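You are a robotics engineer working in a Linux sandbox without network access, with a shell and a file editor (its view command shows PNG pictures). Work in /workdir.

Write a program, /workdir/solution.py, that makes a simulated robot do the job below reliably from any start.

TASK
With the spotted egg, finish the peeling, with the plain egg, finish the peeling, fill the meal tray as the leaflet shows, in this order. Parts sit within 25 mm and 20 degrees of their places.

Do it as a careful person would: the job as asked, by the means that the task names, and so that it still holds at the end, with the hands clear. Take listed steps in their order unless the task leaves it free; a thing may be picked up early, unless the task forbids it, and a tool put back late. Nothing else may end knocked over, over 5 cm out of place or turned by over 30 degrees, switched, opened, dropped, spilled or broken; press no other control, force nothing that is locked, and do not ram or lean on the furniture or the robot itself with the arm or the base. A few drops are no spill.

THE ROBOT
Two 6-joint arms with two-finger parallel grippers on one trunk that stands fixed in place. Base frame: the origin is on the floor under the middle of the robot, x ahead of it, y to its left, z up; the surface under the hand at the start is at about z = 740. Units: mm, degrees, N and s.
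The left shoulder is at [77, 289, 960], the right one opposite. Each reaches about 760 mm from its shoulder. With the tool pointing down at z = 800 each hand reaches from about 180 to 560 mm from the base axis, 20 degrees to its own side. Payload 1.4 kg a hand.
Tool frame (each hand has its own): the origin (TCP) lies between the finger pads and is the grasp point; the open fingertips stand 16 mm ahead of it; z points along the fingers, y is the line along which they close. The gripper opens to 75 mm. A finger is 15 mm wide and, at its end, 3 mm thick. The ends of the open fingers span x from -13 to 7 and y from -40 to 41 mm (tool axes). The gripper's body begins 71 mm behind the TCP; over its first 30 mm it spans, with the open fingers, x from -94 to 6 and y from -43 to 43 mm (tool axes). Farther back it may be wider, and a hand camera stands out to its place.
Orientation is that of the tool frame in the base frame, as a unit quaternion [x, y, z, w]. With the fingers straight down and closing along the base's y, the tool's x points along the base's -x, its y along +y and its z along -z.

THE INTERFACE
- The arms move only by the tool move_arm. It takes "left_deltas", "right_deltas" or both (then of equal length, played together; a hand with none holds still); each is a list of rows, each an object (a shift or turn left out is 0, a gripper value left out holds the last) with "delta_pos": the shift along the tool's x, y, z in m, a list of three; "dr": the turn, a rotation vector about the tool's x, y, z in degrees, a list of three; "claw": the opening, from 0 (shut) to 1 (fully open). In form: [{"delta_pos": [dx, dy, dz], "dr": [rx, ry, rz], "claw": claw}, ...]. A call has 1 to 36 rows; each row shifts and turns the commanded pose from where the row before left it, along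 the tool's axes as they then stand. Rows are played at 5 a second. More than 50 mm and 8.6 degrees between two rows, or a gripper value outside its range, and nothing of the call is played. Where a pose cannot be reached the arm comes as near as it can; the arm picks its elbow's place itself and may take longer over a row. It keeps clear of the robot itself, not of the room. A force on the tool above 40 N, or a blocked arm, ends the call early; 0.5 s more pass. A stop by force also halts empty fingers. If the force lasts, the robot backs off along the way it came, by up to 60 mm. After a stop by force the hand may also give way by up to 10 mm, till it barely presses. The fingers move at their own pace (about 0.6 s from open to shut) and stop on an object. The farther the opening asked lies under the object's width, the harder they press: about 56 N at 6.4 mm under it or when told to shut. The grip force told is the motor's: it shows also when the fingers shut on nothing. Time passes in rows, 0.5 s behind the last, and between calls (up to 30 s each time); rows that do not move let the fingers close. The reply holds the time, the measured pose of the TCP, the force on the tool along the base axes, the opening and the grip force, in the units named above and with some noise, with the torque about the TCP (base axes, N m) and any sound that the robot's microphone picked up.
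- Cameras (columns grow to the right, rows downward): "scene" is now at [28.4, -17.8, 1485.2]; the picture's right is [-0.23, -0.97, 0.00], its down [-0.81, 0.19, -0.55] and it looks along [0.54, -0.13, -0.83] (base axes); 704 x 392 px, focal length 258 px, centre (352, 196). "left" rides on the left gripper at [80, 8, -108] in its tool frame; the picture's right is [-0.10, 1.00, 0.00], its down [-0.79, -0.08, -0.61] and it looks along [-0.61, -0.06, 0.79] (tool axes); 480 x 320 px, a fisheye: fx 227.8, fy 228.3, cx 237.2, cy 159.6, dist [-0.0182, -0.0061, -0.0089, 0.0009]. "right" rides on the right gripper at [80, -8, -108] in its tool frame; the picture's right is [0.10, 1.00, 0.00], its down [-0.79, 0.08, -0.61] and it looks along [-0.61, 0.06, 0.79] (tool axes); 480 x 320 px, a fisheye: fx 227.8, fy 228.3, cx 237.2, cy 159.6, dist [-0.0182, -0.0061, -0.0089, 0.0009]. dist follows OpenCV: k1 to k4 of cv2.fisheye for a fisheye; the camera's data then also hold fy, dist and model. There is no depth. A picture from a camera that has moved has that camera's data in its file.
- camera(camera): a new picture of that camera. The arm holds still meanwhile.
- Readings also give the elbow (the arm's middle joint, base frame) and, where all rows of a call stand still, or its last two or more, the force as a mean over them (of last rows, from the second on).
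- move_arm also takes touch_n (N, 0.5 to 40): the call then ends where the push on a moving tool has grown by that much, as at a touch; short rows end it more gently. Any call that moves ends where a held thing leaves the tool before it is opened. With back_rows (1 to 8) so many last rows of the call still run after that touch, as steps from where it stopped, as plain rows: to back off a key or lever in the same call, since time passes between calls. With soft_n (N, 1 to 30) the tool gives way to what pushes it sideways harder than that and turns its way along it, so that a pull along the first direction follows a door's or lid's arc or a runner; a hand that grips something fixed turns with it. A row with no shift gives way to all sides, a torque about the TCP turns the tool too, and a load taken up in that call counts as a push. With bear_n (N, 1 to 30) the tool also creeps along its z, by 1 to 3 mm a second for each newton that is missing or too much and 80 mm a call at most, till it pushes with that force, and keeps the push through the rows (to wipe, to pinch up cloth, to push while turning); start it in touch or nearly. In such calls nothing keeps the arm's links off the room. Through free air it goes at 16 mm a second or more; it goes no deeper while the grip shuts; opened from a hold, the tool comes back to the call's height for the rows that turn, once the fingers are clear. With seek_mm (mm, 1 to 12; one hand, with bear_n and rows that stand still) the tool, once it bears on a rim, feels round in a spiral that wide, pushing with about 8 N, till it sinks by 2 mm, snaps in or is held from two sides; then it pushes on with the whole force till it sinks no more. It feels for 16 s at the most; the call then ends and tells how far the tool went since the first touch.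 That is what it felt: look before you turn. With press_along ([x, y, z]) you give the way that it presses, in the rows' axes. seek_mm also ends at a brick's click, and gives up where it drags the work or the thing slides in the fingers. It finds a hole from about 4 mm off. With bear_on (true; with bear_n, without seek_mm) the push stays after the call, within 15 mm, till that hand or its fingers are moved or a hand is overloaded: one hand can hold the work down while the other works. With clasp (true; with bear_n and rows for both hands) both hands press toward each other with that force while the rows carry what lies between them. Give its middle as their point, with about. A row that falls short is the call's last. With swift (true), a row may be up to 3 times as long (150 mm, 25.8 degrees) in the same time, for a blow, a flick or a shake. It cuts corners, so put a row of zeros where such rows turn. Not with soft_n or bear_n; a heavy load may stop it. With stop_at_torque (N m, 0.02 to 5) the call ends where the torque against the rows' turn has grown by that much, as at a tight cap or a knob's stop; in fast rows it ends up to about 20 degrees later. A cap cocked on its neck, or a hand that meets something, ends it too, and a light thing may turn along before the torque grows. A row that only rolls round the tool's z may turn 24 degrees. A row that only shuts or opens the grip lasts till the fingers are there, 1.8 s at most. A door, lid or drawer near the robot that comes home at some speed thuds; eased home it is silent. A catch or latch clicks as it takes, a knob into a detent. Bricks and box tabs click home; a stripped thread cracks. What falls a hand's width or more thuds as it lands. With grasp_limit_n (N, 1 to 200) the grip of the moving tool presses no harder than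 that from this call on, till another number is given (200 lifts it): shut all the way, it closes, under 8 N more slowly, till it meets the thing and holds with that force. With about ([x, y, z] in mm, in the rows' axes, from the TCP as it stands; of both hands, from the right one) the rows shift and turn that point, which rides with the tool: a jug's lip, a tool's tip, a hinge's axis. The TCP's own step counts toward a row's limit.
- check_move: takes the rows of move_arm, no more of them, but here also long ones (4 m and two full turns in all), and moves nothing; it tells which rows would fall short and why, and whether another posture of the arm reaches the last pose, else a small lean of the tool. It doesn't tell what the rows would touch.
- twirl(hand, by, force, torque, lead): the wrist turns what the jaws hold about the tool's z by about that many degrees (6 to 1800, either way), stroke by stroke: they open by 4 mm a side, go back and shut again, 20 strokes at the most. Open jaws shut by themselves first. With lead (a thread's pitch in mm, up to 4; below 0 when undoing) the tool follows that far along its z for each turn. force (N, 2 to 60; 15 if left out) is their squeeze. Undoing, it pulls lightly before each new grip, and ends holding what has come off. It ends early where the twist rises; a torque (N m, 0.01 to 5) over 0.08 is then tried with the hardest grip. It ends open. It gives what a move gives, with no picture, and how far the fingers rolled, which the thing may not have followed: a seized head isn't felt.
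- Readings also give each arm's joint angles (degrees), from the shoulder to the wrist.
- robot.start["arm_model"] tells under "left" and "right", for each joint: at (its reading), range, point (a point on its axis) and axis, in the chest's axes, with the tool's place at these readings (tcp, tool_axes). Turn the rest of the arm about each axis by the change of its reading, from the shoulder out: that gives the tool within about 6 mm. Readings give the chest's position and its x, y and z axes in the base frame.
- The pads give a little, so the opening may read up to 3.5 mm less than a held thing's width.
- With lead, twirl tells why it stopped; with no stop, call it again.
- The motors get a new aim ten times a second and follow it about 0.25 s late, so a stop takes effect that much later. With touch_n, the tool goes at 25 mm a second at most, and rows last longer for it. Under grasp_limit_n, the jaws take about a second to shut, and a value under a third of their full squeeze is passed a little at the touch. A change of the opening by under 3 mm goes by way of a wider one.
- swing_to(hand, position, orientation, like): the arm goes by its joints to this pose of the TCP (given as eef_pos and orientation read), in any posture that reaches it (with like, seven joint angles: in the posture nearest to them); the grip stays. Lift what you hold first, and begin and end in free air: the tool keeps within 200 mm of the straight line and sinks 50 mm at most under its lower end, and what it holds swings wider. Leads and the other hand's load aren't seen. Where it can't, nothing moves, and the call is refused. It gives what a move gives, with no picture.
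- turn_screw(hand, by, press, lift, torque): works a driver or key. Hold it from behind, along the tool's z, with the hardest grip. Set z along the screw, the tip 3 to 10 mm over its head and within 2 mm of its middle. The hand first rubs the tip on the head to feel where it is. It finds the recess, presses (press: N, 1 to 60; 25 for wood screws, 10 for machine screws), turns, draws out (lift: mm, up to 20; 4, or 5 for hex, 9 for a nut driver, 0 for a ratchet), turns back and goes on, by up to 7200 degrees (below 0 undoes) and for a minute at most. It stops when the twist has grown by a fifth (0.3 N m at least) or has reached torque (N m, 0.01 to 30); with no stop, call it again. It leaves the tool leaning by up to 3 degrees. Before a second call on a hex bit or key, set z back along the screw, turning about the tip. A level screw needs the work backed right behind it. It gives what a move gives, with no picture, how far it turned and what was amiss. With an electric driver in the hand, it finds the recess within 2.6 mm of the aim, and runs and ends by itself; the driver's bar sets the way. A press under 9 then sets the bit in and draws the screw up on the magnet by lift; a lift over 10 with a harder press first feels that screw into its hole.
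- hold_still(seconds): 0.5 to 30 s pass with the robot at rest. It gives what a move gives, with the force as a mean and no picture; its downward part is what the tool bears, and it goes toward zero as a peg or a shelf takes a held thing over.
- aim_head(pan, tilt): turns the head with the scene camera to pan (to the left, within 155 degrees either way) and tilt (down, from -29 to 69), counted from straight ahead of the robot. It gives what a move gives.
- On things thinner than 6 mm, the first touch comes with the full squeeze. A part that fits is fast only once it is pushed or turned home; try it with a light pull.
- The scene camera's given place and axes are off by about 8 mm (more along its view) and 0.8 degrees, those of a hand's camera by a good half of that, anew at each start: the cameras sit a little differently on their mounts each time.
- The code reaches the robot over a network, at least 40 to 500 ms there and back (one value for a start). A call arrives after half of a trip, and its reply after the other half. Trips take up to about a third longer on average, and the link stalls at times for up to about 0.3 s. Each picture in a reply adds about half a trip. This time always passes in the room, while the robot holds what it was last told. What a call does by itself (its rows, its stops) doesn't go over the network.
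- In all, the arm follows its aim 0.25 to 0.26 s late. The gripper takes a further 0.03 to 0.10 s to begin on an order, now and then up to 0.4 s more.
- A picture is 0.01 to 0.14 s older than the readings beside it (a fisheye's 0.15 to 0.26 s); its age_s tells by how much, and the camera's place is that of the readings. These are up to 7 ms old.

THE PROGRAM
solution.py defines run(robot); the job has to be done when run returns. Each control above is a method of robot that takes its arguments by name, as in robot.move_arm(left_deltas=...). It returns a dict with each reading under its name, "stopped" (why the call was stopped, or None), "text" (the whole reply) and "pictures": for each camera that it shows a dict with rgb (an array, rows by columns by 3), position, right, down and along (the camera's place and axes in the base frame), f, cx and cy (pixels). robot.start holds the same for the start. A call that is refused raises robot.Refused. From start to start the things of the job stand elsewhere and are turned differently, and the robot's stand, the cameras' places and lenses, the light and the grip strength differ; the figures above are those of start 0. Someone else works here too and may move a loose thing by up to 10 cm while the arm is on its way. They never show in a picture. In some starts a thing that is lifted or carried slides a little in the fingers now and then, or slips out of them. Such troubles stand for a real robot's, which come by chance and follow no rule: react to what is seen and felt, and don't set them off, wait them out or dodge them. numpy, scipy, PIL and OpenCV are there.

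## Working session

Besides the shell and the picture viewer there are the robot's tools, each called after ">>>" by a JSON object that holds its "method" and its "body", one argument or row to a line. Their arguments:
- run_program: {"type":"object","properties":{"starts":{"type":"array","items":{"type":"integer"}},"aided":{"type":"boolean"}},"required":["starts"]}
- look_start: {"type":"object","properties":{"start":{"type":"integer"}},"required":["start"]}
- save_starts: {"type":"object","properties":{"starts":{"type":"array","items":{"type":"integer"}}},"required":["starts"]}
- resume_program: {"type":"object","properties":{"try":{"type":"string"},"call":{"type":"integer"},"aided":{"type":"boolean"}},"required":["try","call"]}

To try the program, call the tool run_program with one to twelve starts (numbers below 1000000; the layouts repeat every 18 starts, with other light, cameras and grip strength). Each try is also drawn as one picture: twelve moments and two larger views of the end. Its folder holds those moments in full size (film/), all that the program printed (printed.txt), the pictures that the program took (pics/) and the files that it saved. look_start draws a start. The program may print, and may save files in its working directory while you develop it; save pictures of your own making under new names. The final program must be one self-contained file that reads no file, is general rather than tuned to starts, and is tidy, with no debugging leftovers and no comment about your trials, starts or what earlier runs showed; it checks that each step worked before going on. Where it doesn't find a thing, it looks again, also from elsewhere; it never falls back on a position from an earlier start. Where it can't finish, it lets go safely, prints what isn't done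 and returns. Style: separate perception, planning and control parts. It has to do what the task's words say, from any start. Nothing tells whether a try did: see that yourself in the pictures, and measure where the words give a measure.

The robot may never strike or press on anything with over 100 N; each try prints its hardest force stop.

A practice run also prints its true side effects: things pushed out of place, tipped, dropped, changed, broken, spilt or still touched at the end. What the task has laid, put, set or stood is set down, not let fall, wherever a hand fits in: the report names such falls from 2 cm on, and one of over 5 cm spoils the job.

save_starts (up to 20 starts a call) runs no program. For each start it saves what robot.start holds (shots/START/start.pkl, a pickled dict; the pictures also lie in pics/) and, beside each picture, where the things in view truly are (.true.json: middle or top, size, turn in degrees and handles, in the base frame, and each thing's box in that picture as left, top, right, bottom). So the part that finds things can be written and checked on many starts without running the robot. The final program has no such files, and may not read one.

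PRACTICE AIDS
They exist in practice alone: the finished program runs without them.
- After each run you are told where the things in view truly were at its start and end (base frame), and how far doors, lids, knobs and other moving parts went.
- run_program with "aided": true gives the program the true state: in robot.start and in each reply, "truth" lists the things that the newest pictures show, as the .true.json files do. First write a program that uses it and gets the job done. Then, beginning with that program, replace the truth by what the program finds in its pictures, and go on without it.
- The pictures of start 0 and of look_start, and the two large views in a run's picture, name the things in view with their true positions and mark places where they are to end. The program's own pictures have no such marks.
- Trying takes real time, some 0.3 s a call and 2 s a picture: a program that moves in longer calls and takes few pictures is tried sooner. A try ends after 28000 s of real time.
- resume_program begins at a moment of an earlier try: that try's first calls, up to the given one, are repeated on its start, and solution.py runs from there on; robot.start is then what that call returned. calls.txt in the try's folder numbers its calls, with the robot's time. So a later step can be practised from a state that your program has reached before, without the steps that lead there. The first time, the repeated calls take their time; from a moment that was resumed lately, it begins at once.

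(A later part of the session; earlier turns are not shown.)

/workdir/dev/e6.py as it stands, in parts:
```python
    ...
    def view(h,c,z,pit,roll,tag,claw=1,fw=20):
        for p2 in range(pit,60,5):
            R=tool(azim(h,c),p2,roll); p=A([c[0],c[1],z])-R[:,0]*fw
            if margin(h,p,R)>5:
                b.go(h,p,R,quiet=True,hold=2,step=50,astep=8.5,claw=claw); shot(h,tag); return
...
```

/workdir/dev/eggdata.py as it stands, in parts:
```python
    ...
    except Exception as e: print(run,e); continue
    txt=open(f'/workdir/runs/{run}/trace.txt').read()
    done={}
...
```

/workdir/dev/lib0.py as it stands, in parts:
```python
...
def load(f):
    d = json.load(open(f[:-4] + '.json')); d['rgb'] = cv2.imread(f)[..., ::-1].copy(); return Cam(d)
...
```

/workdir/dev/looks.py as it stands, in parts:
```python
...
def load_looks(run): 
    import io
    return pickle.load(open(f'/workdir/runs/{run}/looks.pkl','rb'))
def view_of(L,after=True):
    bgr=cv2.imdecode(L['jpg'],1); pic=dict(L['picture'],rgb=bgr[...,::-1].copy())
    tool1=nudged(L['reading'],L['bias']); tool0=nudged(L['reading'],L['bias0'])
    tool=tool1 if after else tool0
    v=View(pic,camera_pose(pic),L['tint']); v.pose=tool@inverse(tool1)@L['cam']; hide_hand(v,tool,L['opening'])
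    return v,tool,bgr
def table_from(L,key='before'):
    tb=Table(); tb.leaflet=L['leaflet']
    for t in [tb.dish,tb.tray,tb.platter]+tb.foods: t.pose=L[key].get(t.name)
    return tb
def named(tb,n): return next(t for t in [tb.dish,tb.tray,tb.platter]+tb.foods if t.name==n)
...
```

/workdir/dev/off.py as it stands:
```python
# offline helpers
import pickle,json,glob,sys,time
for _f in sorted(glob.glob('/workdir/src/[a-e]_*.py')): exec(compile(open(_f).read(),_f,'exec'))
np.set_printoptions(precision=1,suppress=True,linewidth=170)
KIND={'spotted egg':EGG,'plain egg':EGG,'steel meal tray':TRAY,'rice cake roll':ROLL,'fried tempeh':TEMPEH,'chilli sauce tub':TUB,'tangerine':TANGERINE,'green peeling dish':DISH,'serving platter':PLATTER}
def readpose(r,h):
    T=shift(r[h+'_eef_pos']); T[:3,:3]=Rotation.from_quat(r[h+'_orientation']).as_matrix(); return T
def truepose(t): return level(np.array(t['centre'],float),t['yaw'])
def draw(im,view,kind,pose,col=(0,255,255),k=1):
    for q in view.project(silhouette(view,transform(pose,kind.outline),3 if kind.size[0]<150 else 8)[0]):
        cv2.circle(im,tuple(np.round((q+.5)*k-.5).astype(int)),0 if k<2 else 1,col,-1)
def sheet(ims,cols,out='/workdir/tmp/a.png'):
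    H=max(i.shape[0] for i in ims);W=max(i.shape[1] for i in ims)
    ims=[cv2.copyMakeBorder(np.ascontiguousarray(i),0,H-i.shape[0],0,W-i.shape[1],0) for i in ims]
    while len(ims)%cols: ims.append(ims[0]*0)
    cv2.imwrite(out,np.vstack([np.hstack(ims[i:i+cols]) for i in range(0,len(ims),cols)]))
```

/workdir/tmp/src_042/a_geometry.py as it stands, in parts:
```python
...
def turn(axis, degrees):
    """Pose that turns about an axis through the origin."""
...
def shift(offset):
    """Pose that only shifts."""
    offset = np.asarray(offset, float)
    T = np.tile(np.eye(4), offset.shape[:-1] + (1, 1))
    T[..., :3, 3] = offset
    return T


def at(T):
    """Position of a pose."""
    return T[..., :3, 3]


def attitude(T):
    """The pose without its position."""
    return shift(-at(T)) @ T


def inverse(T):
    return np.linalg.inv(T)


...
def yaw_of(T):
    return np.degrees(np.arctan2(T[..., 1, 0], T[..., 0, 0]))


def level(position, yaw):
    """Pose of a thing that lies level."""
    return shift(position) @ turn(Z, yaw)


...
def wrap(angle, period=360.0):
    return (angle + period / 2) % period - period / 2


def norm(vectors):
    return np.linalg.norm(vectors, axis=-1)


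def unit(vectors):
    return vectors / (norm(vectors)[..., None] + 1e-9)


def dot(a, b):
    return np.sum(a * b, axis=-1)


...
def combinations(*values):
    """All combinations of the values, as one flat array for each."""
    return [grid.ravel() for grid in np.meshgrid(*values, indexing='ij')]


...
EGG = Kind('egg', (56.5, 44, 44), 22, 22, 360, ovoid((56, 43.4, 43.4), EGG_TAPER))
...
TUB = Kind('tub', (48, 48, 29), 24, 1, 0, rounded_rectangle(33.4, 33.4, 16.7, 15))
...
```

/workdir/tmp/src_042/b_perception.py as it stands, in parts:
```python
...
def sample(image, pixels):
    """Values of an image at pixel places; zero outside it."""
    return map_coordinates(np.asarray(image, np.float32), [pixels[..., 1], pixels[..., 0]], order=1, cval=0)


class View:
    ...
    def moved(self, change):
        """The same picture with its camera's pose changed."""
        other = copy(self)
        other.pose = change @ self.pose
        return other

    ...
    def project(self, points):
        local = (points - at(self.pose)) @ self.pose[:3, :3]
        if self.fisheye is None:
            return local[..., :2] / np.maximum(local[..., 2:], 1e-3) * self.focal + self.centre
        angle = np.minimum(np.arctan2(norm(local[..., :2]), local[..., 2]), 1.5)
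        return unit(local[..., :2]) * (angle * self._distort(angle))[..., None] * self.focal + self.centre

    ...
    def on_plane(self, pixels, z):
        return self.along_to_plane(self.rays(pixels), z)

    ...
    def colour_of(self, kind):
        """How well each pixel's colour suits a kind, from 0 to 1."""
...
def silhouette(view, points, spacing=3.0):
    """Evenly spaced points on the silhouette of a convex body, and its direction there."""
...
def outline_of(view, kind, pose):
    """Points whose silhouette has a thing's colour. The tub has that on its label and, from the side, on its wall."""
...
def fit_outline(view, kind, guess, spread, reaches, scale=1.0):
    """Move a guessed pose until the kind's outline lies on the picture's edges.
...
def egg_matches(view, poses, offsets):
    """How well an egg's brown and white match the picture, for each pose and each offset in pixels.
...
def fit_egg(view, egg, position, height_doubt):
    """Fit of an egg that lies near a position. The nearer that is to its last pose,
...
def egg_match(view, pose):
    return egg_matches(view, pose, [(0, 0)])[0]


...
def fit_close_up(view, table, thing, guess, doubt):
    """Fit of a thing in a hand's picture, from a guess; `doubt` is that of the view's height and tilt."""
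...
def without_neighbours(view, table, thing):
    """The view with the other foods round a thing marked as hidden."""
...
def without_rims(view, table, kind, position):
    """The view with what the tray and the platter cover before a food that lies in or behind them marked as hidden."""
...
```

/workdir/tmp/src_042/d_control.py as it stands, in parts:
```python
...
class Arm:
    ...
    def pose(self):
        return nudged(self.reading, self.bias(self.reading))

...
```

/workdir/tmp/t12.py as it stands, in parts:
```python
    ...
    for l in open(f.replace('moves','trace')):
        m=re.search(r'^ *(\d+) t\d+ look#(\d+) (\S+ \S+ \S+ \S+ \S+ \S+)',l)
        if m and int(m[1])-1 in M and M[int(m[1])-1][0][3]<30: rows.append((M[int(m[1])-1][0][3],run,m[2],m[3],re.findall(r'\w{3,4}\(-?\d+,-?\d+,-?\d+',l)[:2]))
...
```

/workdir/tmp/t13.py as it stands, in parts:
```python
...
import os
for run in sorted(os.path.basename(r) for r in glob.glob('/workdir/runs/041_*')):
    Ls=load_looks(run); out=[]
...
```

```bash
cd /workdir && cat > tmp/t1.py <<'EOF'
exec(open('/workdir/dev/looks.py').read())
Ls=load_looks('041_start38')
for i in (74,75,77,78,80,81,83,84):
    L=Ls[i]; v,tool,bgr=view_of(L); tb=table_from(L,'before'); t=named(tb,'tub')
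    a=without_rims(without_neighbours(v,tb,t),tb,TUB,at(t.pose))
    fit=fit_close_up(a,tb,t,t.pose,(4,2))
    body = outline_of(a, TUB, fit.pose); middle=(body.min(0)+body.max(0))/2; shr=middle+(body-middle)*0.6
    px=a.project(silhouette(a,shr)[0]); seen=sample(a.seen,px)
    tr=[q for q in L['truth'] if 'tub' in q['name']]
    print(i,L['wanted'],len(body),'col',round(dot(sample(a.colour_of(TUB),px),seen)/seen.sum(),2),'vis',round(fit.visible,2),'agr',round(fit.agreeing,2),'d',np.round(at(fit.pose)-at(t.pose),1),'el',round(unit(at(v.pose)-at(t.pose))[2],2), tr and np.round(at(fit.pose)-tr[0]['centre']))
EOF
python tmp/t1.py
```

```text
74 ['tub'] 84 col 0.62 vis 0.63 agr 0.88 d [-0.1 -2.3 -0.1] el 0.51 [ 0. -2.  0.]
75 ['tub'] 84 col 0.46 vis 0.53 agr 0.89 d [-1.8  0.   0.3] el 0.34 [-2. -2.  1.]
77 ['tub'] 84 col 0.62 vis 0.65 agr 0.89 d [ 2.3 -0.8  0.1] el 0.5 [2. 0. 1.]
78 ['tub'] 84 col 0.44 vis 0.56 agr 0.87 d [-3.6  0.2  1.5] el 0.33 [-2.  1.  2.]
80 ['tub'] 84 col 0.61 vis 0.63 agr 0.91 d [ 1.3 -2.4 -0. ] el 0.51 [ 1. -1.  0.]
81 ['tub'] 84 col 0.47 vis 0.58 agr 0.85 d [-1.3 -0.9  1.2] el 0.34 [-1. -2.  2.]
83 ['tub'] 84 col 0.63 vis 0.63 agr 0.91 d [ 0.4 -2.6 -0. ] el 0.51 [-0. -2.  0.]
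84 ['tub'] 84 col 0.52 vis 0.57 agr 0.91 d [-1.8 -0.8  0. ] el 0.37 [-2. -2.  1.]
```

```bash
cd /workdir && cat dev/t.sh dev/brief.sh; for s in 28 29 36; do echo == $s; dev/brief.sh 041_start$s | cut -c1-200; done
```

```text
#!/bin/sh
# t.sh RUN FROMLOOK TOLOOK [width]
grep -vE "plan cpu.*None|relay cpu|area" runs/$1/trace.txt | awk -v a="look#$2 " -v b="look#$3 " 'index($0,a){f=1} f{print} index($0,b){f=0}' | sed 's/bias \[[^]]*\] //' | cut -c1-${4:-200}; echo
#!/bin/sh
# brief.sh RUN : the outline of a trace
grep -E "SETBACK|SERVED|PEELED|DRAWN|end pics|Traceback|Error|>>" runs/$1/trace.txt | sed 's/is not where it was expected/lost/; s/the commanded pose.*//' | cut -c1-130 | awk '{k=$3$4$5$6$7; if(k==p){n++} else {if(n)print "   (+" n " more)"; n=0; print}; p=k} END{if(n)print "   (+" n " more)"}'
== 28
122 t210 SETBACK the spotted egg was not between the fingers
189 t349 SETBACK no way to get at the spotted egg
   (+1 more)
275 t596 PEELED spotted egg True
405 t809 PEELED plain egg True
432 t867 SERVED spotted egg [ -1.5  -3.8 -13.3]
457 t916 SERVED plain egg [ 0.6 -6.2  0.5]
483 t967 SERVED first roll [  -2.5   -0.  -179.8]
510 t1018 SERVED second roll [   1.     1.3 -179.2]
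523 t1051 DRAWN tempeh True [607.6 -49.4 749.5] 116.75288562700158
582 t1169 SERVED tempeh [ -0.4  -1.2 179. ]
608 t1216 SERVED tub [  -0.9    2.1 -179.6]
633 t1262 SERVED tangerine [ 0.9 -0.5 99.1]
653 t1326 end pics 102 cpu 278
== 29
179 t272 PEELED spotted egg True
321 t493 PEELED plain egg True
353 t558 SERVED spotted egg [ 3.9 -2.9  0.5]
365 t582 SETBACK the plain egg was not between the fingers
   (+1 more)
424 t695    >> ["left hand out of reach, approached as far as the arm can: row 1 (row 1: the arm can't take that pose from this po
424 t695 SETBACK the left arm stopped: out of reach
427 t699 SERVED plain egg [-2.5  3.7 -0.4]
453 t747 SERVED first roll [   1.4    0.4 -179.7]
507 t857 SERVED second roll [   0.3    1.3 -179.1]
530 t895 SERVED tempeh [  -4.4    2.6 -179.7]
575 t973 SERVED tub [-2.6 -0.2 75.1]
607 t1062 SETBACK no way to get at the tangerine
610 t1067 SERVED tangerine [-13.8   8.3 -29.7]
631 t1116 end pics 94 cpu 209
== 36
123 t179 PEELED spotted egg True
240 t362 PEELED plain egg True
269 t423 SERVED spotted egg [-3.5  0.6  3.6]
293 t477 SERVED plain egg [-2.4 13.2 -0.1]
318 t525 SERVED first roll [   1.1   -4.3 -180. ]
341 t593 SETBACK the hand did not come to rest over the second roll
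370 t644 SERVED second roll [ 0.3 -3.   0.4]
396 t687 SERVED tempeh [   1.3    2.6 -179.5]
419 t727 SERVED tub [-1.9  0.2 90.1]
441 t767 SERVED tangerine [-0.7  6.1 30.1]
460 t821 end pics 74 cpu 115
```

```bash
cd /workdir && grep -n "look#" runs/041_start29/trace.txt | awk '{print}' | cut -c1-90 | sed -n 48,66p; grep -vE "area" runs/041_start29/trace.txt | awk '$1>=353 && $1<=427' | sed 's/bias \[[^]]*\] //' | cut -c1-260
```

```text
126:361 t574 look#47 l[502, 234, 800](r446 c-65 l-12 t0) bias [-2.3  1.   2.6] by [-0.  -0
132:373 t593 look#48 l[464, 238, 880](r408 c0 l13 t0) bias [-5.8  0.9  3.8] by [-0.3  0.5 
134:376 t598 look#49 l[506, 228, 825](r451 c-36 l17 t0) bias [-4.9  0.9  3.2] by [ 1.1  0.
135:379 t602 look#50 l[508, 229, 799](r453 c-37 l17 t0) bias [-4.1  0.8  3.3] by [ 0.6 -0.
141:392 t624 look#51 l[473, 236, 879](r417 c0 l14 t0) bias [-5.6  1.   4. ] by [-1.2  0.3 
143:395 t629 look#52 l[511, 230, 825](r456 c-32 l-5 t0) bias [-2.1  1.   2.8] by [-0.8 -0.
144:398 t635 look#53 l[516, 240, 824](r459 c-12 l-2 t-9) bias [-1.9  0.9  3.3] by [0.  0.3
145:401 t646 look#54 l[521, 228, 825](r466 c117 l-1 t11) bias [-3.  -0.4  3.9] by [ 0.1 -0
146:404 t655 look#55 l[516, 226, 804](r462 c120 l0 t10) bias [-2.7 -0.3  4.1] by [0.6 0.  
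149:414 t678 look#56 l[485, 29, 815](r503 c-53 l-1 t3) bias [-5.6  2.3  2.5] by [-2.5  0.3
150:417 t683 look#57 l[483, 29, 817](r502 c-56 l10 t-7) bias [-4.4  2.3  2.4] by [ 0.9  0.
156:431 t711 look#58 r[590, -278, 830](r530 c-91 l4 t10) bias [ 5.1 -0.7 -2.8] by [ 1.5 -0
157:435 t717 look#59 r[607, -270, 801](r548 c-88 l11 t10) bias [ 5.4 -0.4 -3.4] by [ 0.3  
160:445 t736 look#60 r[476, -61, 818](r479 c-26 l10 t8) bias [ 1.8 -0.2 -2.8] by [-1.5 -1.
162:453 t747 look#61 r[482, -62, 827](r484 c-20 l13 t10) bias [ 2.6  0.  -2.6] by [0.3 0.2
169:456 t760 look#62 r[596, -271, 854](r536 c0 l39 t1) bias [ 9.9  1.3 -2.7] by [ 2.6  2. 
175:459 t781 look#63 r[651, -270, 842](r591 c-87 l22 t37) bias [12.1  0.7 -3.3] by [ 1.2 -
176:464 t791 look#64 r[667, -270, 810](r607 c-88 l16 t38) bias [12.6  1.5 -4. ] by [ 0.7  
181:479 t815 look#65 r[600, -276, 824](r540 c-27 l17 t20) bias [ 5.5 -0.4 -1.9] by [-1.  -
353 t558 look#45 l[449, 28, 831](r474 c-52 l26 t-13) by [-0.2  0.   0.1] tray(-2,-6,0;-0) spot(-1,-10,-0;0)~-3 cpu1.8
353 t558 SERVED spotted egg [ 3.9 -2.9  0.5]
353 t558 plan cpu3.0 9.9 l[505, 234, 775](r449 c-52 l-6 t0) -> l[482, 26, 775](r503 c51 l13 t-3) gap9
356 t567 look#46 l[506, 231, 828](r451 c-52 l-6 t0) by [-1.1 -0.  -0.4] dish(-1,-1,0;-0) plai(2,5,0;91)~15 cpu0.7
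361 t574 look#47 l[502, 234, 800](r446 c-65 l-12 t0) by [-0.  -0.2 -0.1] dish(-1,-5,0;-1) plai(2,3,0;93)~15 cpu0.8
363 t578 down l[502, 233, 773](r446 c-65 l-12 t0) miss [-0.2  0.5  1.9 -0.1 -0.  -0.2]
365 t582 grip 8 l[501, 234, 770](r446 c-65 l-13 t0) opening 43.7 force 8.2
365 t582 SETBACK the plain egg was not between the fingers
370 t589 let go 53.7
370 t589 plan cpu0.0 None
373 t593 look#48 l[464, 238, 880](r408 c0 l13 t0) by [-0.3  0.5  0.8] dish(-4,-3,0;-1) plai(1,2,0;116)~11 cpu0.8
373 t593 plan cpu0.9 6.2 l[505, 229, 770](r450 c-36 l17 t0) -> l[483, 26, 771](r503 c36 l8 t0) gap8
376 t598 look#49 l[506, 228, 825](r451 c-36 l17 t0) by [ 1.1  0.1 -0.5] dish(-0,-1,0;-1) plai(4,3,0;115)~10 cpu0.8
379 t602 look#50 l[508, 229, 799](r453 c-37 l17 t0) by [ 0.6 -0.1  0.1] dish(-0,-1,0;-1) plai(4,6,0;115)~11 cpu0.6
381 t606 down l[508, 231, 771](r453 c-38 l17 t0) miss [ 1.1 -1.6  1.   0.  -0.3 -0.1]
384 t614 grip 8 l[506, 234, 768](r451 c-38 l16 t0) opening 45.4 force 8.0
384 t614 SETBACK the plain egg was not between the fingers
389 t620 let go 55.4
389 t620 plan cpu0.0 None
392 t624 look#51 l[473, 236, 879](r417 c0 l14 t0) by [-1.2  0.3  0.7] dish(-5,-3,0;-1) plai(0,3,-1;120)~15 cpu0.7
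392 t624 plan cpu1.0 6.4 l[510, 230, 771](r455 c-32 l-6 t0) -> l[483, 26, 771](r503 c36 l9 t-1) gap8
395 t629 look#52 l[511, 230, 825](r456 c-32 l-5 t0) by [-0.8 -0.1 -0.9] dish(-2,-3,0;-1) plai(3,3,-1;67)~3 cpu0.7
398 t635 look#53 l[516, 240, 824](r459 c-12 l-2 t-9) by [0.  0.3 0.3] dish(-1,-0,0;-0) plai(0,-0,-1;-0)~-19 cpu0.4
401 t646 look#54 l[521, 228, 825](r466 c117 l-1 t11) by [ 0.1 -0.6  0.6] dish(0,-4,0;-1) plai(-0,-3,-1;1)~-19 cpu0.4
404 t655 look#55 l[516, 226, 804](r462 c120 l0 t10) by [0.6 0.  0.2] dish(-0,-7,0;-1) plai(-1,-6,-1;2)~-19 cpu0.4
406 t658 down l[514, 219, 781](r461 c120 l-1 t9) miss [ 3.  -0.7  5.6  0.  -0.6 -0.1]
409 t663 grip 8 l[509, 219, 773](r456 c120 l-1 t10) opening 43.1 force 9.1
414 t678 look#56 l[485, 29, 815](r503 c-53 l-1 t3) by [-2.5  0.3 -0.2] tray(-3,-10,0;-1) spot(-3,-10,-0;-5)~-2 held plai(-1,-11,-0;1)~-9 [-0.1 -0.5 -0.4 -0.7  2.7 -0.9] cpu1.5
417 t683 look#57 l[483, 29, 817](r502 c-56 l10 t-7) by [ 0.9  0.2 -0.3] tray(0,-8,0;-0) spot(0,-10,-0;-3)~-1 held plai(1,-8,0;-0)~3 [ 0.7  0.2  0.3  0.2  1.3 -0.7] cpu1.8
424 t695    >> ["left hand out of reach, approached as far as the arm can: row 1 (row 1: the arm can't take that pose from this posture; short by 0.0 mm and 6.0 degrees)"]
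424 t695 SETBACK the left arm stopped: out of reach
427 t699 let go 84.4
427 t699 SERVED plain egg [-2.5  3.7 -0.4]
427 t699 plan cpu1.4 5.2 r[601, -278, 771](r541 c-91 l5 t10) -> r[477, -59, 771](r482 c-26 l5 t10) gap9
```

```bash
cd /workdir && sed -n 390,453p src/b_perception.py; grep -E "plai\(" runs/041_start29/trace.txt | awk '$1>=290 && $1<=356' | sed 's/bias \[[^]]*\] //' | cut -c1-200; python dev/looks.py 041_start29 4 3 "plain egg:50" 41 42 46 47 48 52 53 54
```

```text
EGG_BARE = is_bare(EGG_POINTS)
EGG_AREAS = norm(EGG_POINTS / EGG.half ** 2) * EGG.half[1] * 4 / len(EGG_POINTS)


def egg_pixels(view, poses):
    """Pixels of an egg's surface points, and how squarely each faces the camera."""
    points = transform(poses, EGG_POINTS)
    return view.project(points), dot(transform(attitude(poses), EGG_NORMALS), unit(at(view.pose) - points)).clip(0)


def egg_matches(view, poses, offsets):
    """How well an egg's brown and white match the picture, for each pose and each offset in pixels.
    Brown counts most, since loose shell and steel look like the white."""
    evidence = np.stack([2 * view.orange - 1, 1.4 * view.pale - 1 + 0.3 * view.orange]) * view.seen
    margin = 1 + np.abs(offsets).max()
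    evidence = np.pad(evidence, ((0, 0), (2 * margin,) * 2, (2 * margin,) * 2)).astype(np.float32)
    _, height, width = evidence.shape
    pixels, facing = egg_pixels(view, poses)
    pixels = (np.round(pixels).astype(int) + 2 * margin).clip(margin, [width - margin, height - margin])
    cells = (EGG_BARE * height + pixels[..., 1]) * width + pixels[..., 0]
    weights = (facing * EGG_AREAS).astype(np.float32)
    return np.stack([dot(evidence.take(cells + down * width + right), weights) for right, down in offsets], -1)


def fit_egg(view, egg, position, height_doubt):
    """Fit of an egg that lies near a position. The nearer that is to its last pose,
    the more it is held to its last attitude."""
    expected = egg.pose
    trust = ramp(norm(position - at(expected)), 45, 15)
    yaw, roll = combinations(yaw_of(expected) + np.arange(-180, 180, 15), np.arange(0, 360, 20))
    poses = shift(position) @ turn(Z, yaw) @ turn(X, roll)
    pixel_size = norm(position - at(view.pose)) / view.focal[0]
    offsets = np.round(np.stack(combinations(*[np.arange(-12, 12.1, 3)] * 2), -1) / pixel_size).astype(int)
    matches = egg_matches(view, poses, offsets)

    def likely(poses):
        alike = np.sum(poses[..., :3, :3] * expected[:3, :3], -2)
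        return (0.01 + trust * 0.1) * alike[..., 0] + (0.01 + trust * 0.03) * alike[..., 2]

    scores, fits = matches.max(1) + likely(poses), []
    for _ in range(2):
        best = scores.argmax()
        middle = view.on_plane(view.project(position) + offsets[matches[best].argmax()], position[2])
        frame = level(middle, yaw[best])
        fit = fit_outline(view.moved(inverse(frame)), EGG, turn(X, roll[best]), (5, 5, height_doubt, 12, 5, 12), (5, 3, 2), egg.scale)
        fits.append(replace(fit, pose=frame @ fit.pose))
        scores[(abs(wrap(yaw - yaw[best])) < 25) & (abs(wrap(roll - roll[best])) < 45)] = -9
    return max(fits, key=lambda fit: egg_match(view, fit.pose) + 0.2 * fit.agreeing + likely(fit.pose))


def egg_match(view, pose):
    return egg_matches(view, pose, [(0, 0)])[0]


def spottiness(view, pose):
    """Share of an egg's brown that is dark spots; NaN if too little of it shows."""
    size = int(4.5 * view.focal[0] / norm(at(pose) - at(view.pose))) * 2 + 1
    disc = cv2.getStructuringElement(cv2.MORPH_ELLIPSE, (size, size))
    dips = np.minimum(np.log(cv2.medianBlur(view.rgb[..., 0].copy(), size + 4) + 6.0) - view.log_red,
                      cv2.morphologyEx(view.log_red, cv2.MORPH_BLACKHAT, disc))
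    pixels, facing = egg_pixels(view, pose @ turn(X, np.arange(-6, 7, 3)))
    brown = (facing * sample(view.seen, pixels) > 0.6) & ~EGG_BARE & (sample(view.orange, pixels) > 0.5)
    return np.mean(sample(dips, pixels)[brown] > 0.2) if brown.sum() > 60 else np.nan

290 t449 look#39 l[494, 237, 798](r438 c-75 l-13 t0) by [ 0.6  0.  -0.2] dish(-1,-2,0;-0) plai(-1,-2,0;0)~21 spot(-2,-2,-2;3)~-25 cpu0.7
321 t493 look#40 l[494, 242, 827](r438 c-76 l-15 t1) by [-0.4  0.   0.4] dish(-1,-2,0;-0) plai(-1,-3,0;11)~-23 spot(-1,-3,-1;-5)~-23 cpu0.7
329 t521 look#42 l[510, 300, 830](r449 c-66 l22 t0) by [ 2.6  0.7 -0.2] dish(1,2,0;-1) spot(-0,0,-1;-6)~-23 plai(4,4,0;89)~4 cpu0.9
356 t567 look#46 l[506, 231, 828](r451 c-52 l-6 t0) by [-1.1 -0.  -0.4] dish(-1,-1,0;-0) plai(2,5,0;91)~15 cpu0.7
```

View /workdir/tmp/a.png

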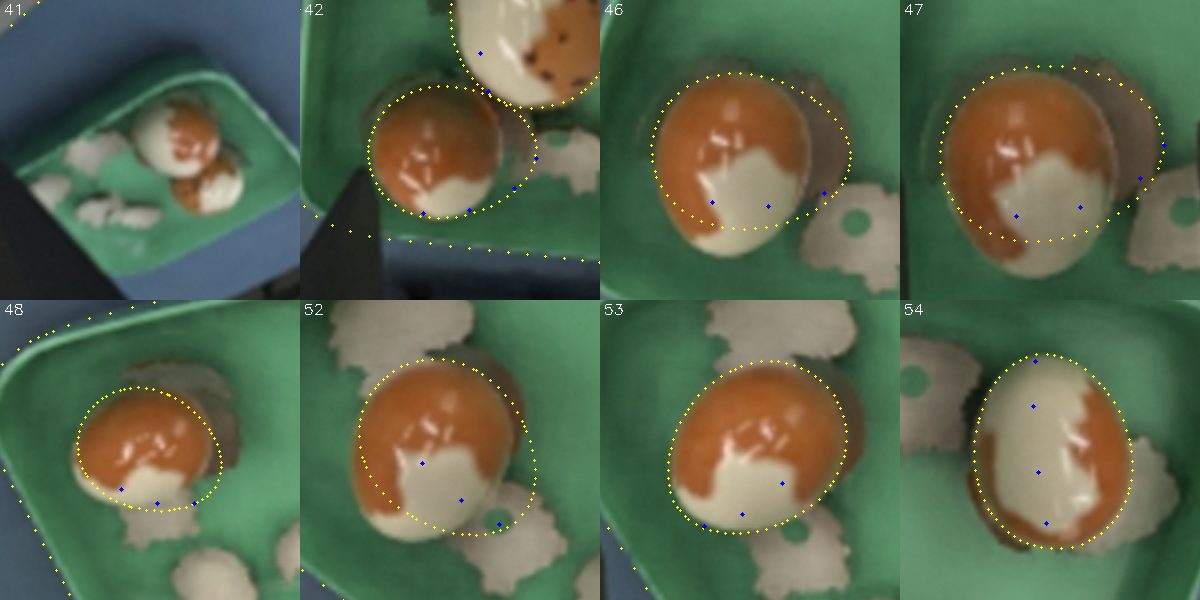

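```bash
cd /workdir && cat dev/looks.py | head -50; ls dev; cat > tmp/t2.py <<'EOF'
exec(open('/workdir/dev/looks.py').read())
Ls=load_looks('041_start29')
good=table_from(Ls[53],'after'); G=named(good,'plain egg').pose.copy()
for i in (42,46,47,48,49,50,51,52,53):
    L=Ls[i]; v,tool,bgr=view_of(L); tb=table_from(L,'before'); t=named(tb,'plain egg'); t.peeled=True
    a=without_neighbours(v,tb,t)
    f=fit_egg(a,t,at(t.pose),2)
    t.pose=shift(at(t.pose))@attitude(G)
    g=fit_egg(a,t,at(t.pose),2)
    print(i,'used: match %.2f agr %.2f yaw %.0f | good: match %.2f agr %.2f yaw %.0f'%(egg_match(a,f.pose),f.agreeing,yaw_of(f.pose),egg_match(a,g.pose),g.agreeing,yaw_of(g.pose)))
EOF
python tmp/t2.py
```

```text
exec(open('/workdir/dev/off.py').read())
def load_looks(run): 
    import io
    return pickle.load(open(f'/workdir/runs/{run}/looks.pkl','rb'))
def view_of(L,after=True):
    bgr=cv2.imdecode(L['jpg'],1); pic=dict(L['picture'],rgb=bgr[...,::-1].copy())
    tool1=nudged(L['reading'],L['bias']); tool0=nudged(L['reading'],L['bias0'])
    tool=tool1 if after else tool0
    v=View(pic,camera_pose(pic),L['tint']); v.pose=tool@inverse(tool1)@L['cam']; hide_hand(v,tool,L['opening'])
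    return v,tool,bgr
def table_from(L,key='before'):
    tb=Table(); tb.leaflet=L['leaflet']
    for t in [tb.dish,tb.tray,tb.platter]+tb.foods: t.pose=L[key].get(t.name)
    return tb
def named(tb,n): return next(t for t in [tb.dish,tb.tray,tb.platter]+tb.foods if t.name==n)
def overlay(L,crop=None,k=1,label='',tb=None,shown=None,v=None):
    v0,tool,bgr=view_of(L); v=v or v0; tb=tb or table_from(L,'after'); shown=L['shown'] if shown is None else shown
    im=cv2.resize(bgr,None,fx=k,fy=k,interpolation=cv2.INTER_CUBIC)
    for t in tb.things:
        if gap_to(t,at(tool))<200:
            col=(0,255,255) if t.name in shown else (255,255,0) if t.name==L['held'] else (0,0,255)
            draw(im,v,t.kind,t.pose,col,k)
            if t.kind is EGG:
                P,N=on_egg(np.array([0,0,0,0.]),np.array([10,45,80,110.])); P=transform(t.pose,P); N=transform(attitude(t.pose),N)
                for q,n,p in zip(v.project(P),N,P):
                    if dot(n,at(v.pose)-p)>0: cv2.circle(im,tuple(np.round((q+.5)*k-.5).astype(int)),2,(255,0,0),-1)
    if crop is not None:
        c=v.project(at(named(tb,crop[0]).pose)); h=crop[1]
        im=cv2.copyMakeBorder(im,*[int(400*k)]*4,0); x,y=((c.clip(-100,600)+400)*k).astype(int); h=int(h*k); im=im[y-h:y+h,x-h:x+h].copy()
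    cv2.putText(im,label,(3,14),0,.5,(255,255,255),1); return im
if __name__=='__main__' and len(sys.argv)>3 and sys.argv[0].endswith('looks.py'):
    Ls=load_looks(sys.argv[1]); cols=int(sys.argv[2]); k=float(sys.argv[3]); crop=None if sys.argv[4]=='-' else (sys.argv[4].split(':')[0],int(sys.argv[4].split(':')[1]))
    sheet([overlay(Ls[int(i)],crop,k,i) for i in sys.argv[5:]],cols)
biasdata.py
boxpose.py
brief.sh
cal.py
crops.py
dish.py
drawplan.py
e1.py
e2.py
e3.py
e4.py
e5.py
e6.py
e7.py
e8.py
ed.py
eggbench.py
eggdata.py
eggstat.py
eggtex.py
eggtex2.py
eggtex3.py
eggview.py
endcheck.py
far.py
fk.py
kin.py
layouts.py
lib0.py
looks.py
missed.py
mont.py
moved.py
multi.py
off.py
peelonly.py
peelplan.py
per0.py
pick.py
plan.py
replay.py
rollonly.py
scoopwatch.py
scoreplot.py
scores.py
serveonly.py
serveplan.py
shots.py
side.py
side2.py
sideview.py
state.py
t.sh
trace.py
traybench.py
traybench.sh
trayerr.py
trayshow.py
tubbench.py
tubshow.py
x1.py
42 used: match 0.38 agr 0.81 yaw -74 | good: match 0.38 agr 0.76 yaw -75
46 used: match 0.39 agr 0.54 yaw 17 | good: match 0.44 agr 0.92 yaw -73
47 used: match 0.32 agr 0.51 yaw 19 | good: match 0.40 agr 0.90 yaw -69
48 used: match 0.54 agr 0.47 yaw 50 | good: match 0.56 agr 0.90 yaw -66
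49 used: match 0.50 agr 0.54 yaw 35 | good: match 0.45 agr 0.95 yaw -69
50 used: match 0.42 agr 0.66 yaw 53 | good: match 0.41 agr 0.95 yaw -67
51 used: match 0.50 agr 0.49 yaw 47 | good: match 0.55 agr 0.79 yaw -64
52 used: match 0.33 agr 0.50 yaw 30 | good: match 0.45 agr 0.76 yaw -71
53 used: match 0.49 agr 0.83 yaw -71 | good: match 0.48 agr 0.82 yaw -72
```

```bash
cd /workdir && cat dev/trace.py
```

```text
# ---- development trace
import time as _time, pickle as _pickle, traceback as _tb
np.set_printoptions(precision=1, suppress=True, linewidth=200)
_LOG = open('trace.txt', 'w', buffering=1); _LOOKS = []; _S = {'t': 0, 'truth': None, 'pics': 0, 'calls': 0}
_KIND = {'spotted egg':EGG,'plain egg':EGG,'steel meal tray':TRAY,'rice cake roll':ROLL,'fried tempeh':TEMPEH,'chilli sauce tub':TUB,'tangerine':TANGERINE,'green peeling dish':DISH,'serving platter':PLATTER}
def _log(*a): print('%3d t%.0f' % (_S['calls'], _S['t']), *a, file=_LOG)
def _ang(h, T):
    z, x, y = Rotation.from_matrix((T @ turn(Y, 180))[:3, :3]).as_euler('ZXY', degrees=True)
    return '%s%s(r%d c%d l%d t%d)' % (h[0], np.round(at(T)).astype(int).tolist(), norm((at(T) - arm_base(h))[:2]), wrap(z - azimuth(h, at(T))), -y, x)
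class _Robot:
    def __init__(s, r): s.r = r; s.start = r.start; s.Refused = r.Refused
    def __getattr__(s, n):
        def call(**k):
            _S['calls'] += 1
            r = getattr(s.r, n)(**k); _S['t'] = r.get('t', _S['t'])
            if n == 'camera': _S['truth'] = r.get('truth'); _S['pics'] += 1; _S['picture'] = r['pictures'][k['camera']]
            x = [l for l in r['text'].split('\n') if not l.startswith(('t:', 'left_', 'right_', 'chest', 'head pan', 'left joints', 'right joints', 'stops so far'))]
            if x and n == 'move_arm': _log('   >>', x)
            return r
        return call
def _wrap(cls, name, after):
    f = getattr(cls, name) if cls else globals()[name]
    def g(*a, **k):
        t = _time.process_time(); r = f(*a, **k); after(r, _time.process_time() - t, *a, **k); return r
    setattr(cls, name, g) if cls else globals().__setitem__(name, g)
def _err(th):
    c = [t for t in _S['truth'] or [] if _KIND.get(t['name']) is th.kind and (th.kind is not EGG or t['name'] == th.name)]
    if not c: return '%s%s' % (th.name[:4], np.round(at(th.pose)[:2]).astype(int).tolist())
    t = min(c, key=lambda t: norm(np.subtract(t['centre'], at(th.pose))))
    return '%s(%.0f,%.0f,%.0f;%.0f)' % (th.name[:4], *(at(th.pose) - t['centre']), wrap(yaw_of(th.pose) - t['yaw'], th.kind.period) if th.kind.period else 0) + ('~%.0f' % (np.degrees(np.arccos(np.clip(th.pose[2, :3] @ [0, -.375, .927], -1, 1))) - t['tilt']) if th.kind is EGG else '')
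_look0 = Job.look; _insp0 = inspect; _alook0 = Arm.look; _take0 = Arm._take
def _take(s, r): s.reply = r; _take0(s, r)
Arm._take = _take
_cor0 = Arm.correct
def _cor(s, *a): _S['bias'] = s.bias(s.reading); _cor0(s, *a)
Arm.correct = _cor
def inspect(view, *a):
    r = _insp0(view, *a); _S['seen'] = (view, r[0]); return r
def _look(s, arm, *wanted):
    before = {t.name: t.pose for t in s.table.things}; hold = s.hold; t = _time.process_time(); cal = bool(arm.gaugings); _S['seen'] = None
    try: return _look0(s, arm, *wanted)
    finally:
      if _S['seen']:
        view, shown = _S['seen']; bias = _S['bias']; view = view.moved(arm.pose @ inverse(nudged(arm.reading, bias)))
        _LOOKS.append(dict(picture={k: v for k, v in _S['picture'].items() if k != 'rgb'}, jpg=cv2.imencode('.png', view.rgb[..., ::-1])[1], hand=arm.hand, reading=arm.reading, opening=arm.opening, bias0=bias, bias=arm.bias(arm.reading), cam=view.pose,
            before=before, after={t.name: t.pose for t in s.table.things}, shown=[t.name for t in shown], wanted=[t.name for t in wanted], held=s.held and s.held.name, hold0=hold, hold=s.hold, truth=_S['truth'], leaflet=s.table.leaflet, calibrated=cal, tint=view.tint, litter=s.table.litter.astype(np.uint8)))
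        _log('look#%d' % (len(_LOOKS) - 1), _ang(arm.hand, arm.pose), 'bias', arm.bias(arm.reading)[2:5], 'by', (arm.bias(arm.reading) - bias)[2:5], *map(_err, shown), *['MISSING ' + w.name for w in wanted if w not in shown],
             *(['held', _err(s.held), 'same' if s.hold is hold else step_between(hold, s.hold)] if s.held else []), 'cpu%.1f' % (_time.process_time() - t))
Job.look = _look
_wrap(None, 'cheapest', lambda r, t, *a: _log('plan cpu%.1f' % t, r and r.grasp and '%.1f %s -> %s gap%.0f' % (r.cost, _ang(r.arm.hand, r.grasp.tool), _ang(r.arm.hand, r.place), r.grasp.gap)))
_wrap(None, 'survey', lambda r, t, v, tb, *w: _log('survey cpu%.1f' % t, *map(_err, r), 'leaflet', tb.leaflet is not None and np.r_[at(tb.leaflet)[:2], yaw_of(tb.leaflet)]))
_wrap(None, 'litter_at', lambda r, t, tb, p, rad: rad == 36 and _log('area', r))
_wrap(Arm, 'grip', lambda r, t, s, f: _log('grip', f, _ang(s.hand, s.pose), 'opening', s.opening, 'force', s.reply[s.hand + '_grasp_force']))
_wrap(Arm, 'stroke_down', lambda r, t, s, *a: _log('pressed %.1f' % r, _ang(s.hand, s.pose), 'opening', s.opening))
_sc0 = Arm.scour
def _sc(s, p, *a):
    go = s.go; got = []
    def g(*a): go(*a); d = at(s.pose) - at(p); y = unit(p[:3, 1] * [1, 1, 0]); got.append('%.0f/%.0f/%.0f(%.1f)' % (dot(d, y), dot(d, np.cross(Z, y)), d[2], s.opening))
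    s.go = g
    try: _sc0(s, p, *a)
    finally: del s.go; _log('scoured', _ang(s.hand, s.pose), *got)
Arm.scour = _sc
_dr0 = Arm.draw
def _dr(s, p, *a):
    go = s.go; got = []
    def g(*a): go(*a); got.append(str(at(s.pose) - at(p)))
    s.go = g
    try: _dr0(s, p, *a)
    finally: del s.go; _log('drew', at(a[0]) - at(p), *got[-3:-1])
Arm.draw = _dr
_wrap(Arm, 'rest_on_floor', lambda r, t, s, g, d: _log('rested', _ang(s.hand, s.pose), 'miss', step_between(g, s.pose), 'aim', at(s.aim) - at(s.pose)))
_wrap(Arm, 'come_down', lambda r, t, s, g: _log('down', _ang(s.hand, s.pose), 'miss', step_between(g, s.pose)))
_wrap(Arm, 'scoop', lambda r, t, s, g, *a: _log('scooped', _ang(s.hand, s.pose), 'miss', step_between(g, s.pose), 'aim', at(s.aim) - at(s.pose), s.opening))
for _n in ('rub_flanks', 'scour_egg'): _wrap(Job, _n, lambda r, t, s, e, *w: _log('RUB', e.name, np.array(list(w[-1].values())), 'up', e.pose[2, :3] * 10))
_wrap(Job, 'let_go', lambda r, t, s, a, o, **k: _log('let go %.1f' % o))
_wrap(Job, 'serve', lambda r, t, s, f, *a: _log('SERVED', f.name, f.pose is not None and step_between(meal_place(s.table, f), levelled(f.pose))[[0, 1, 5]]))
_wrap(Job, 'peel', lambda r, t, s, e: _log('PEELED', e.name, r))
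_wrap(Job, 'draw_nearer', lambda r, t, s, e: _log('DRAWN', e.name, r, at(e.pose), yaw_of(e.pose)))
_wrap(None, 'relay_places', lambda r, t, *a: _log('relay cpu%.1f' % t, r and len(r.cost)))
_rec0 = Job.recover
def _rec(s):
    _log('SETBACK', s.setback); _S['n'] = _S.get('n', 0) + 1
    if _S['n'] > 14: raise RuntimeError('too many setbacks')
    return _rec0(s)
Job.recover = _rec
_run0 = run
def run(robot):
    try: _run0(_Robot(robot))
    except Exception: _log(_tb.format_exc()); print(_tb.format_exc()[-500:])
    finally: _log('end pics', _S['pics'], 'cpu %.0f' % _time.process_time()); _pickle.dump(_LOOKS, open('looks.pkl', 'wb'))
_MOV = open('moves.txt', 'w', buffering=1); _play0 = Arm._play
def _play(s, commands, *a, **k):
    try: _play0(s, commands, *a, **k)
    finally: print(_S['calls'], len(commands), _ang(s.hand, s.pose), 'cmd-read', step_between(s.reading, commands[-1]), 'trim', s.trim, 'open', s.opening, 'F', s.reply[s.hand + '_ft_force'], 'j', s.reply.get(s.hand + '_joint angles'), file=_MOV)
Arm._play = _play
```

```bash
cd /workdir && cat > dev/eggfit.py <<'EOF'
# collects candidate fits for eggs in recorded looks, for offline weighing
import sys
exec(open('/workdir/dev/looks.py').read())
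import glob
part=int(sys.argv[1]); out=[]
runs=[d.split('/')[-1] for d in sorted(glob.glob('/workdir/runs/041_*'))]
def cands(view, egg, position, prior):
    yaw, roll = combinations(yaw_of(prior) + np.arange(-180, 180, 15), np.arange(0, 360, 20))
    poses = shift(position) @ turn(Z, yaw) @ turn(X, roll)
    pixel_size = norm(position - at(view.pose)) / view.focal[0]
    offsets = np.round(np.stack(combinations(*[np.arange(-12, 12.1, 3)] * 2), -1) / pixel_size).astype(int)
    matches = egg_matches(view, poses, offsets)
    def likely(poses):
        alike = np.sum(poses[..., :3, :3] * prior[:3, :3], -2)
        return 0.11 * alike[..., 0] + 0.04 * alike[..., 2]
    res=[]
    scores=matches.max(1)+likely(poses)
    for k in range(4):
        if k==2: scores=scores-likely(poses)
        best = scores.argmax()
        middle = view.on_plane(view.project(position) + offsets[matches[best].argmax()], position[2])
        frame = level(middle, yaw[best])
        fit = fit_outline(view.moved(inverse(frame)), EGG, turn(X, roll[best]), (5, 5, 2, 12, 5, 12), (5, 3, 2), egg.scale)
        p=frame@fit.pose
        alike = np.sum(p[:3, :3] * prior[:3, :3], -2)
        res.append((yaw_of(p),egg_match(view,p),fit.agreeing,alike[0],alike[2],*at(p)[:2]))
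        scores[(abs(wrap(yaw - yaw[best])) < 25) & (abs(wrap(roll - roll[best])) < 45)] = -9
    return np.array(res)
for run in runs[part::2]:
    Ls=load_looks(run); txt=open(f'/workdir/runs/{run}/trace.txt').read()
    import re
    done={n:int(re.findall(r'look#(\d+)',txt[:txt.index('PEELED '+n)])[-1]) for n in ('spotted egg','plain egg')}
    for i,L in enumerate(Ls):
        for n in done:
            if n not in L['shown'] or L['held']==n: continue
            tr=[t for t in L['truth'] if t['name']==n]
            if not tr: continue
            v,tool,bgr=view_of(L); tb=table_from(L,'after'); t=named(tb,n); t.peeled=i>done[n]
            a=without_rims(without_neighbours(v,tb,t),tb,EGG,at(t.pose))
            prior=L['before'][n]
            out.append(dict(run=run,i=i,n=n,yaw=tr[0]['yaw'],c=tr[0]['centre'],wanted=n in L['wanted'],peeled=t.peeled,prior=yaw_of(prior),
                 rec=cands(a,t,at(t.pose),prior),wrong=cands(a,t,at(t.pose),turn(Z,90*(1 if i%2 else -1))@prior)))
pickle.dump(out,open(f'/workdir/tmp/eggfit{part}.pkl','wb'))
EOF
(OMP_NUM_THREADS=1 python dev/eggfit.py 0 & OMP_NUM_THREADS=1 python dev/eggfit.py 1; wait)
cat > tmp/t3.py <<'EOF'
import pickle,numpy as np
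D=sum((pickle.load(open(f'/workdir/tmp/eggfit{p}.pkl','rb')) for p in (0,1)),[])
print(len(D))
for nc,wa,wp in [(2,.2,1),(2,.5,1),(3,.2,1),(3,.4,1),(3,.6,1),(3,1,1),(4,.4,1),(4,.6,1),(4,1,1),(4,.6,.5)]:
    s=''
    for key in ('rec','wrong'):
        e=[]
        for d in D:
            c=d[key][:nc]; k=(c[:,1]+wa*c[:,2]+wp*(.11*c[:,3]+.04*c[:,4])).argmax()
            e.append(abs((c[k,0]-d['yaw']+180)%360-180))
        e=np.array(e); s+=' | %s med %.1f >15: %d >30: %d >60: %d'%(key,np.median(e),(e>15).sum(),(e>30).sum(),(e>60).sum())
    print(nc,wa,wp,s)
EOF
python tmp/t3.py
```

```text
766
2 0.2 1  | rec med 2.4 >15: 23 >30: 11 >60: 7 | wrong med 2.9 >15: 119 >30: 97 >60: 76
2 0.5 1  | rec med 2.4 >15: 27 >30: 12 >60: 8 | wrong med 2.7 >15: 113 >30: 91 >60: 71
3 0.2 1  | rec med 2.4 >15: 21 >30: 9 >60: 7 | wrong med 2.7 >15: 79 >30: 65 >60: 52
3 0.4 1  | rec med 2.4 >15: 21 >30: 7 >60: 4 | wrong med 2.5 >15: 56 >30: 46 >60: 39
3 0.6 1  | rec med 2.4 >15: 26 >30: 8 >60: 4 | wrong med 2.4 >15: 48 >30: 37 >60: 31
3 1 1  | rec med 2.4 >15: 31 >30: 7 >60: 3 | wrong med 2.4 >15: 52 >30: 36 >60: 29
4 0.4 1  | rec med 2.4 >15: 21 >30: 7 >60: 4 | wrong med 2.5 >15: 46 >30: 35 >60: 29
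4 0.6 1  | rec med 2.4 >15: 26 >30: 8 >60: 3 | wrong med 2.4 >15: 41 >30: 29 >60: 23
4 1 1  | rec med 2.4 >15: 32 >30: 8 >60: 3 | wrong med 2.4 >15: 44 >30: 26 >60: 19
4 0.6 0.5  | rec med 2.4 >15: 31 >30: 11 >60: 5 | wrong med 2.4 >15: 38 >30: 26 >60: 19
```

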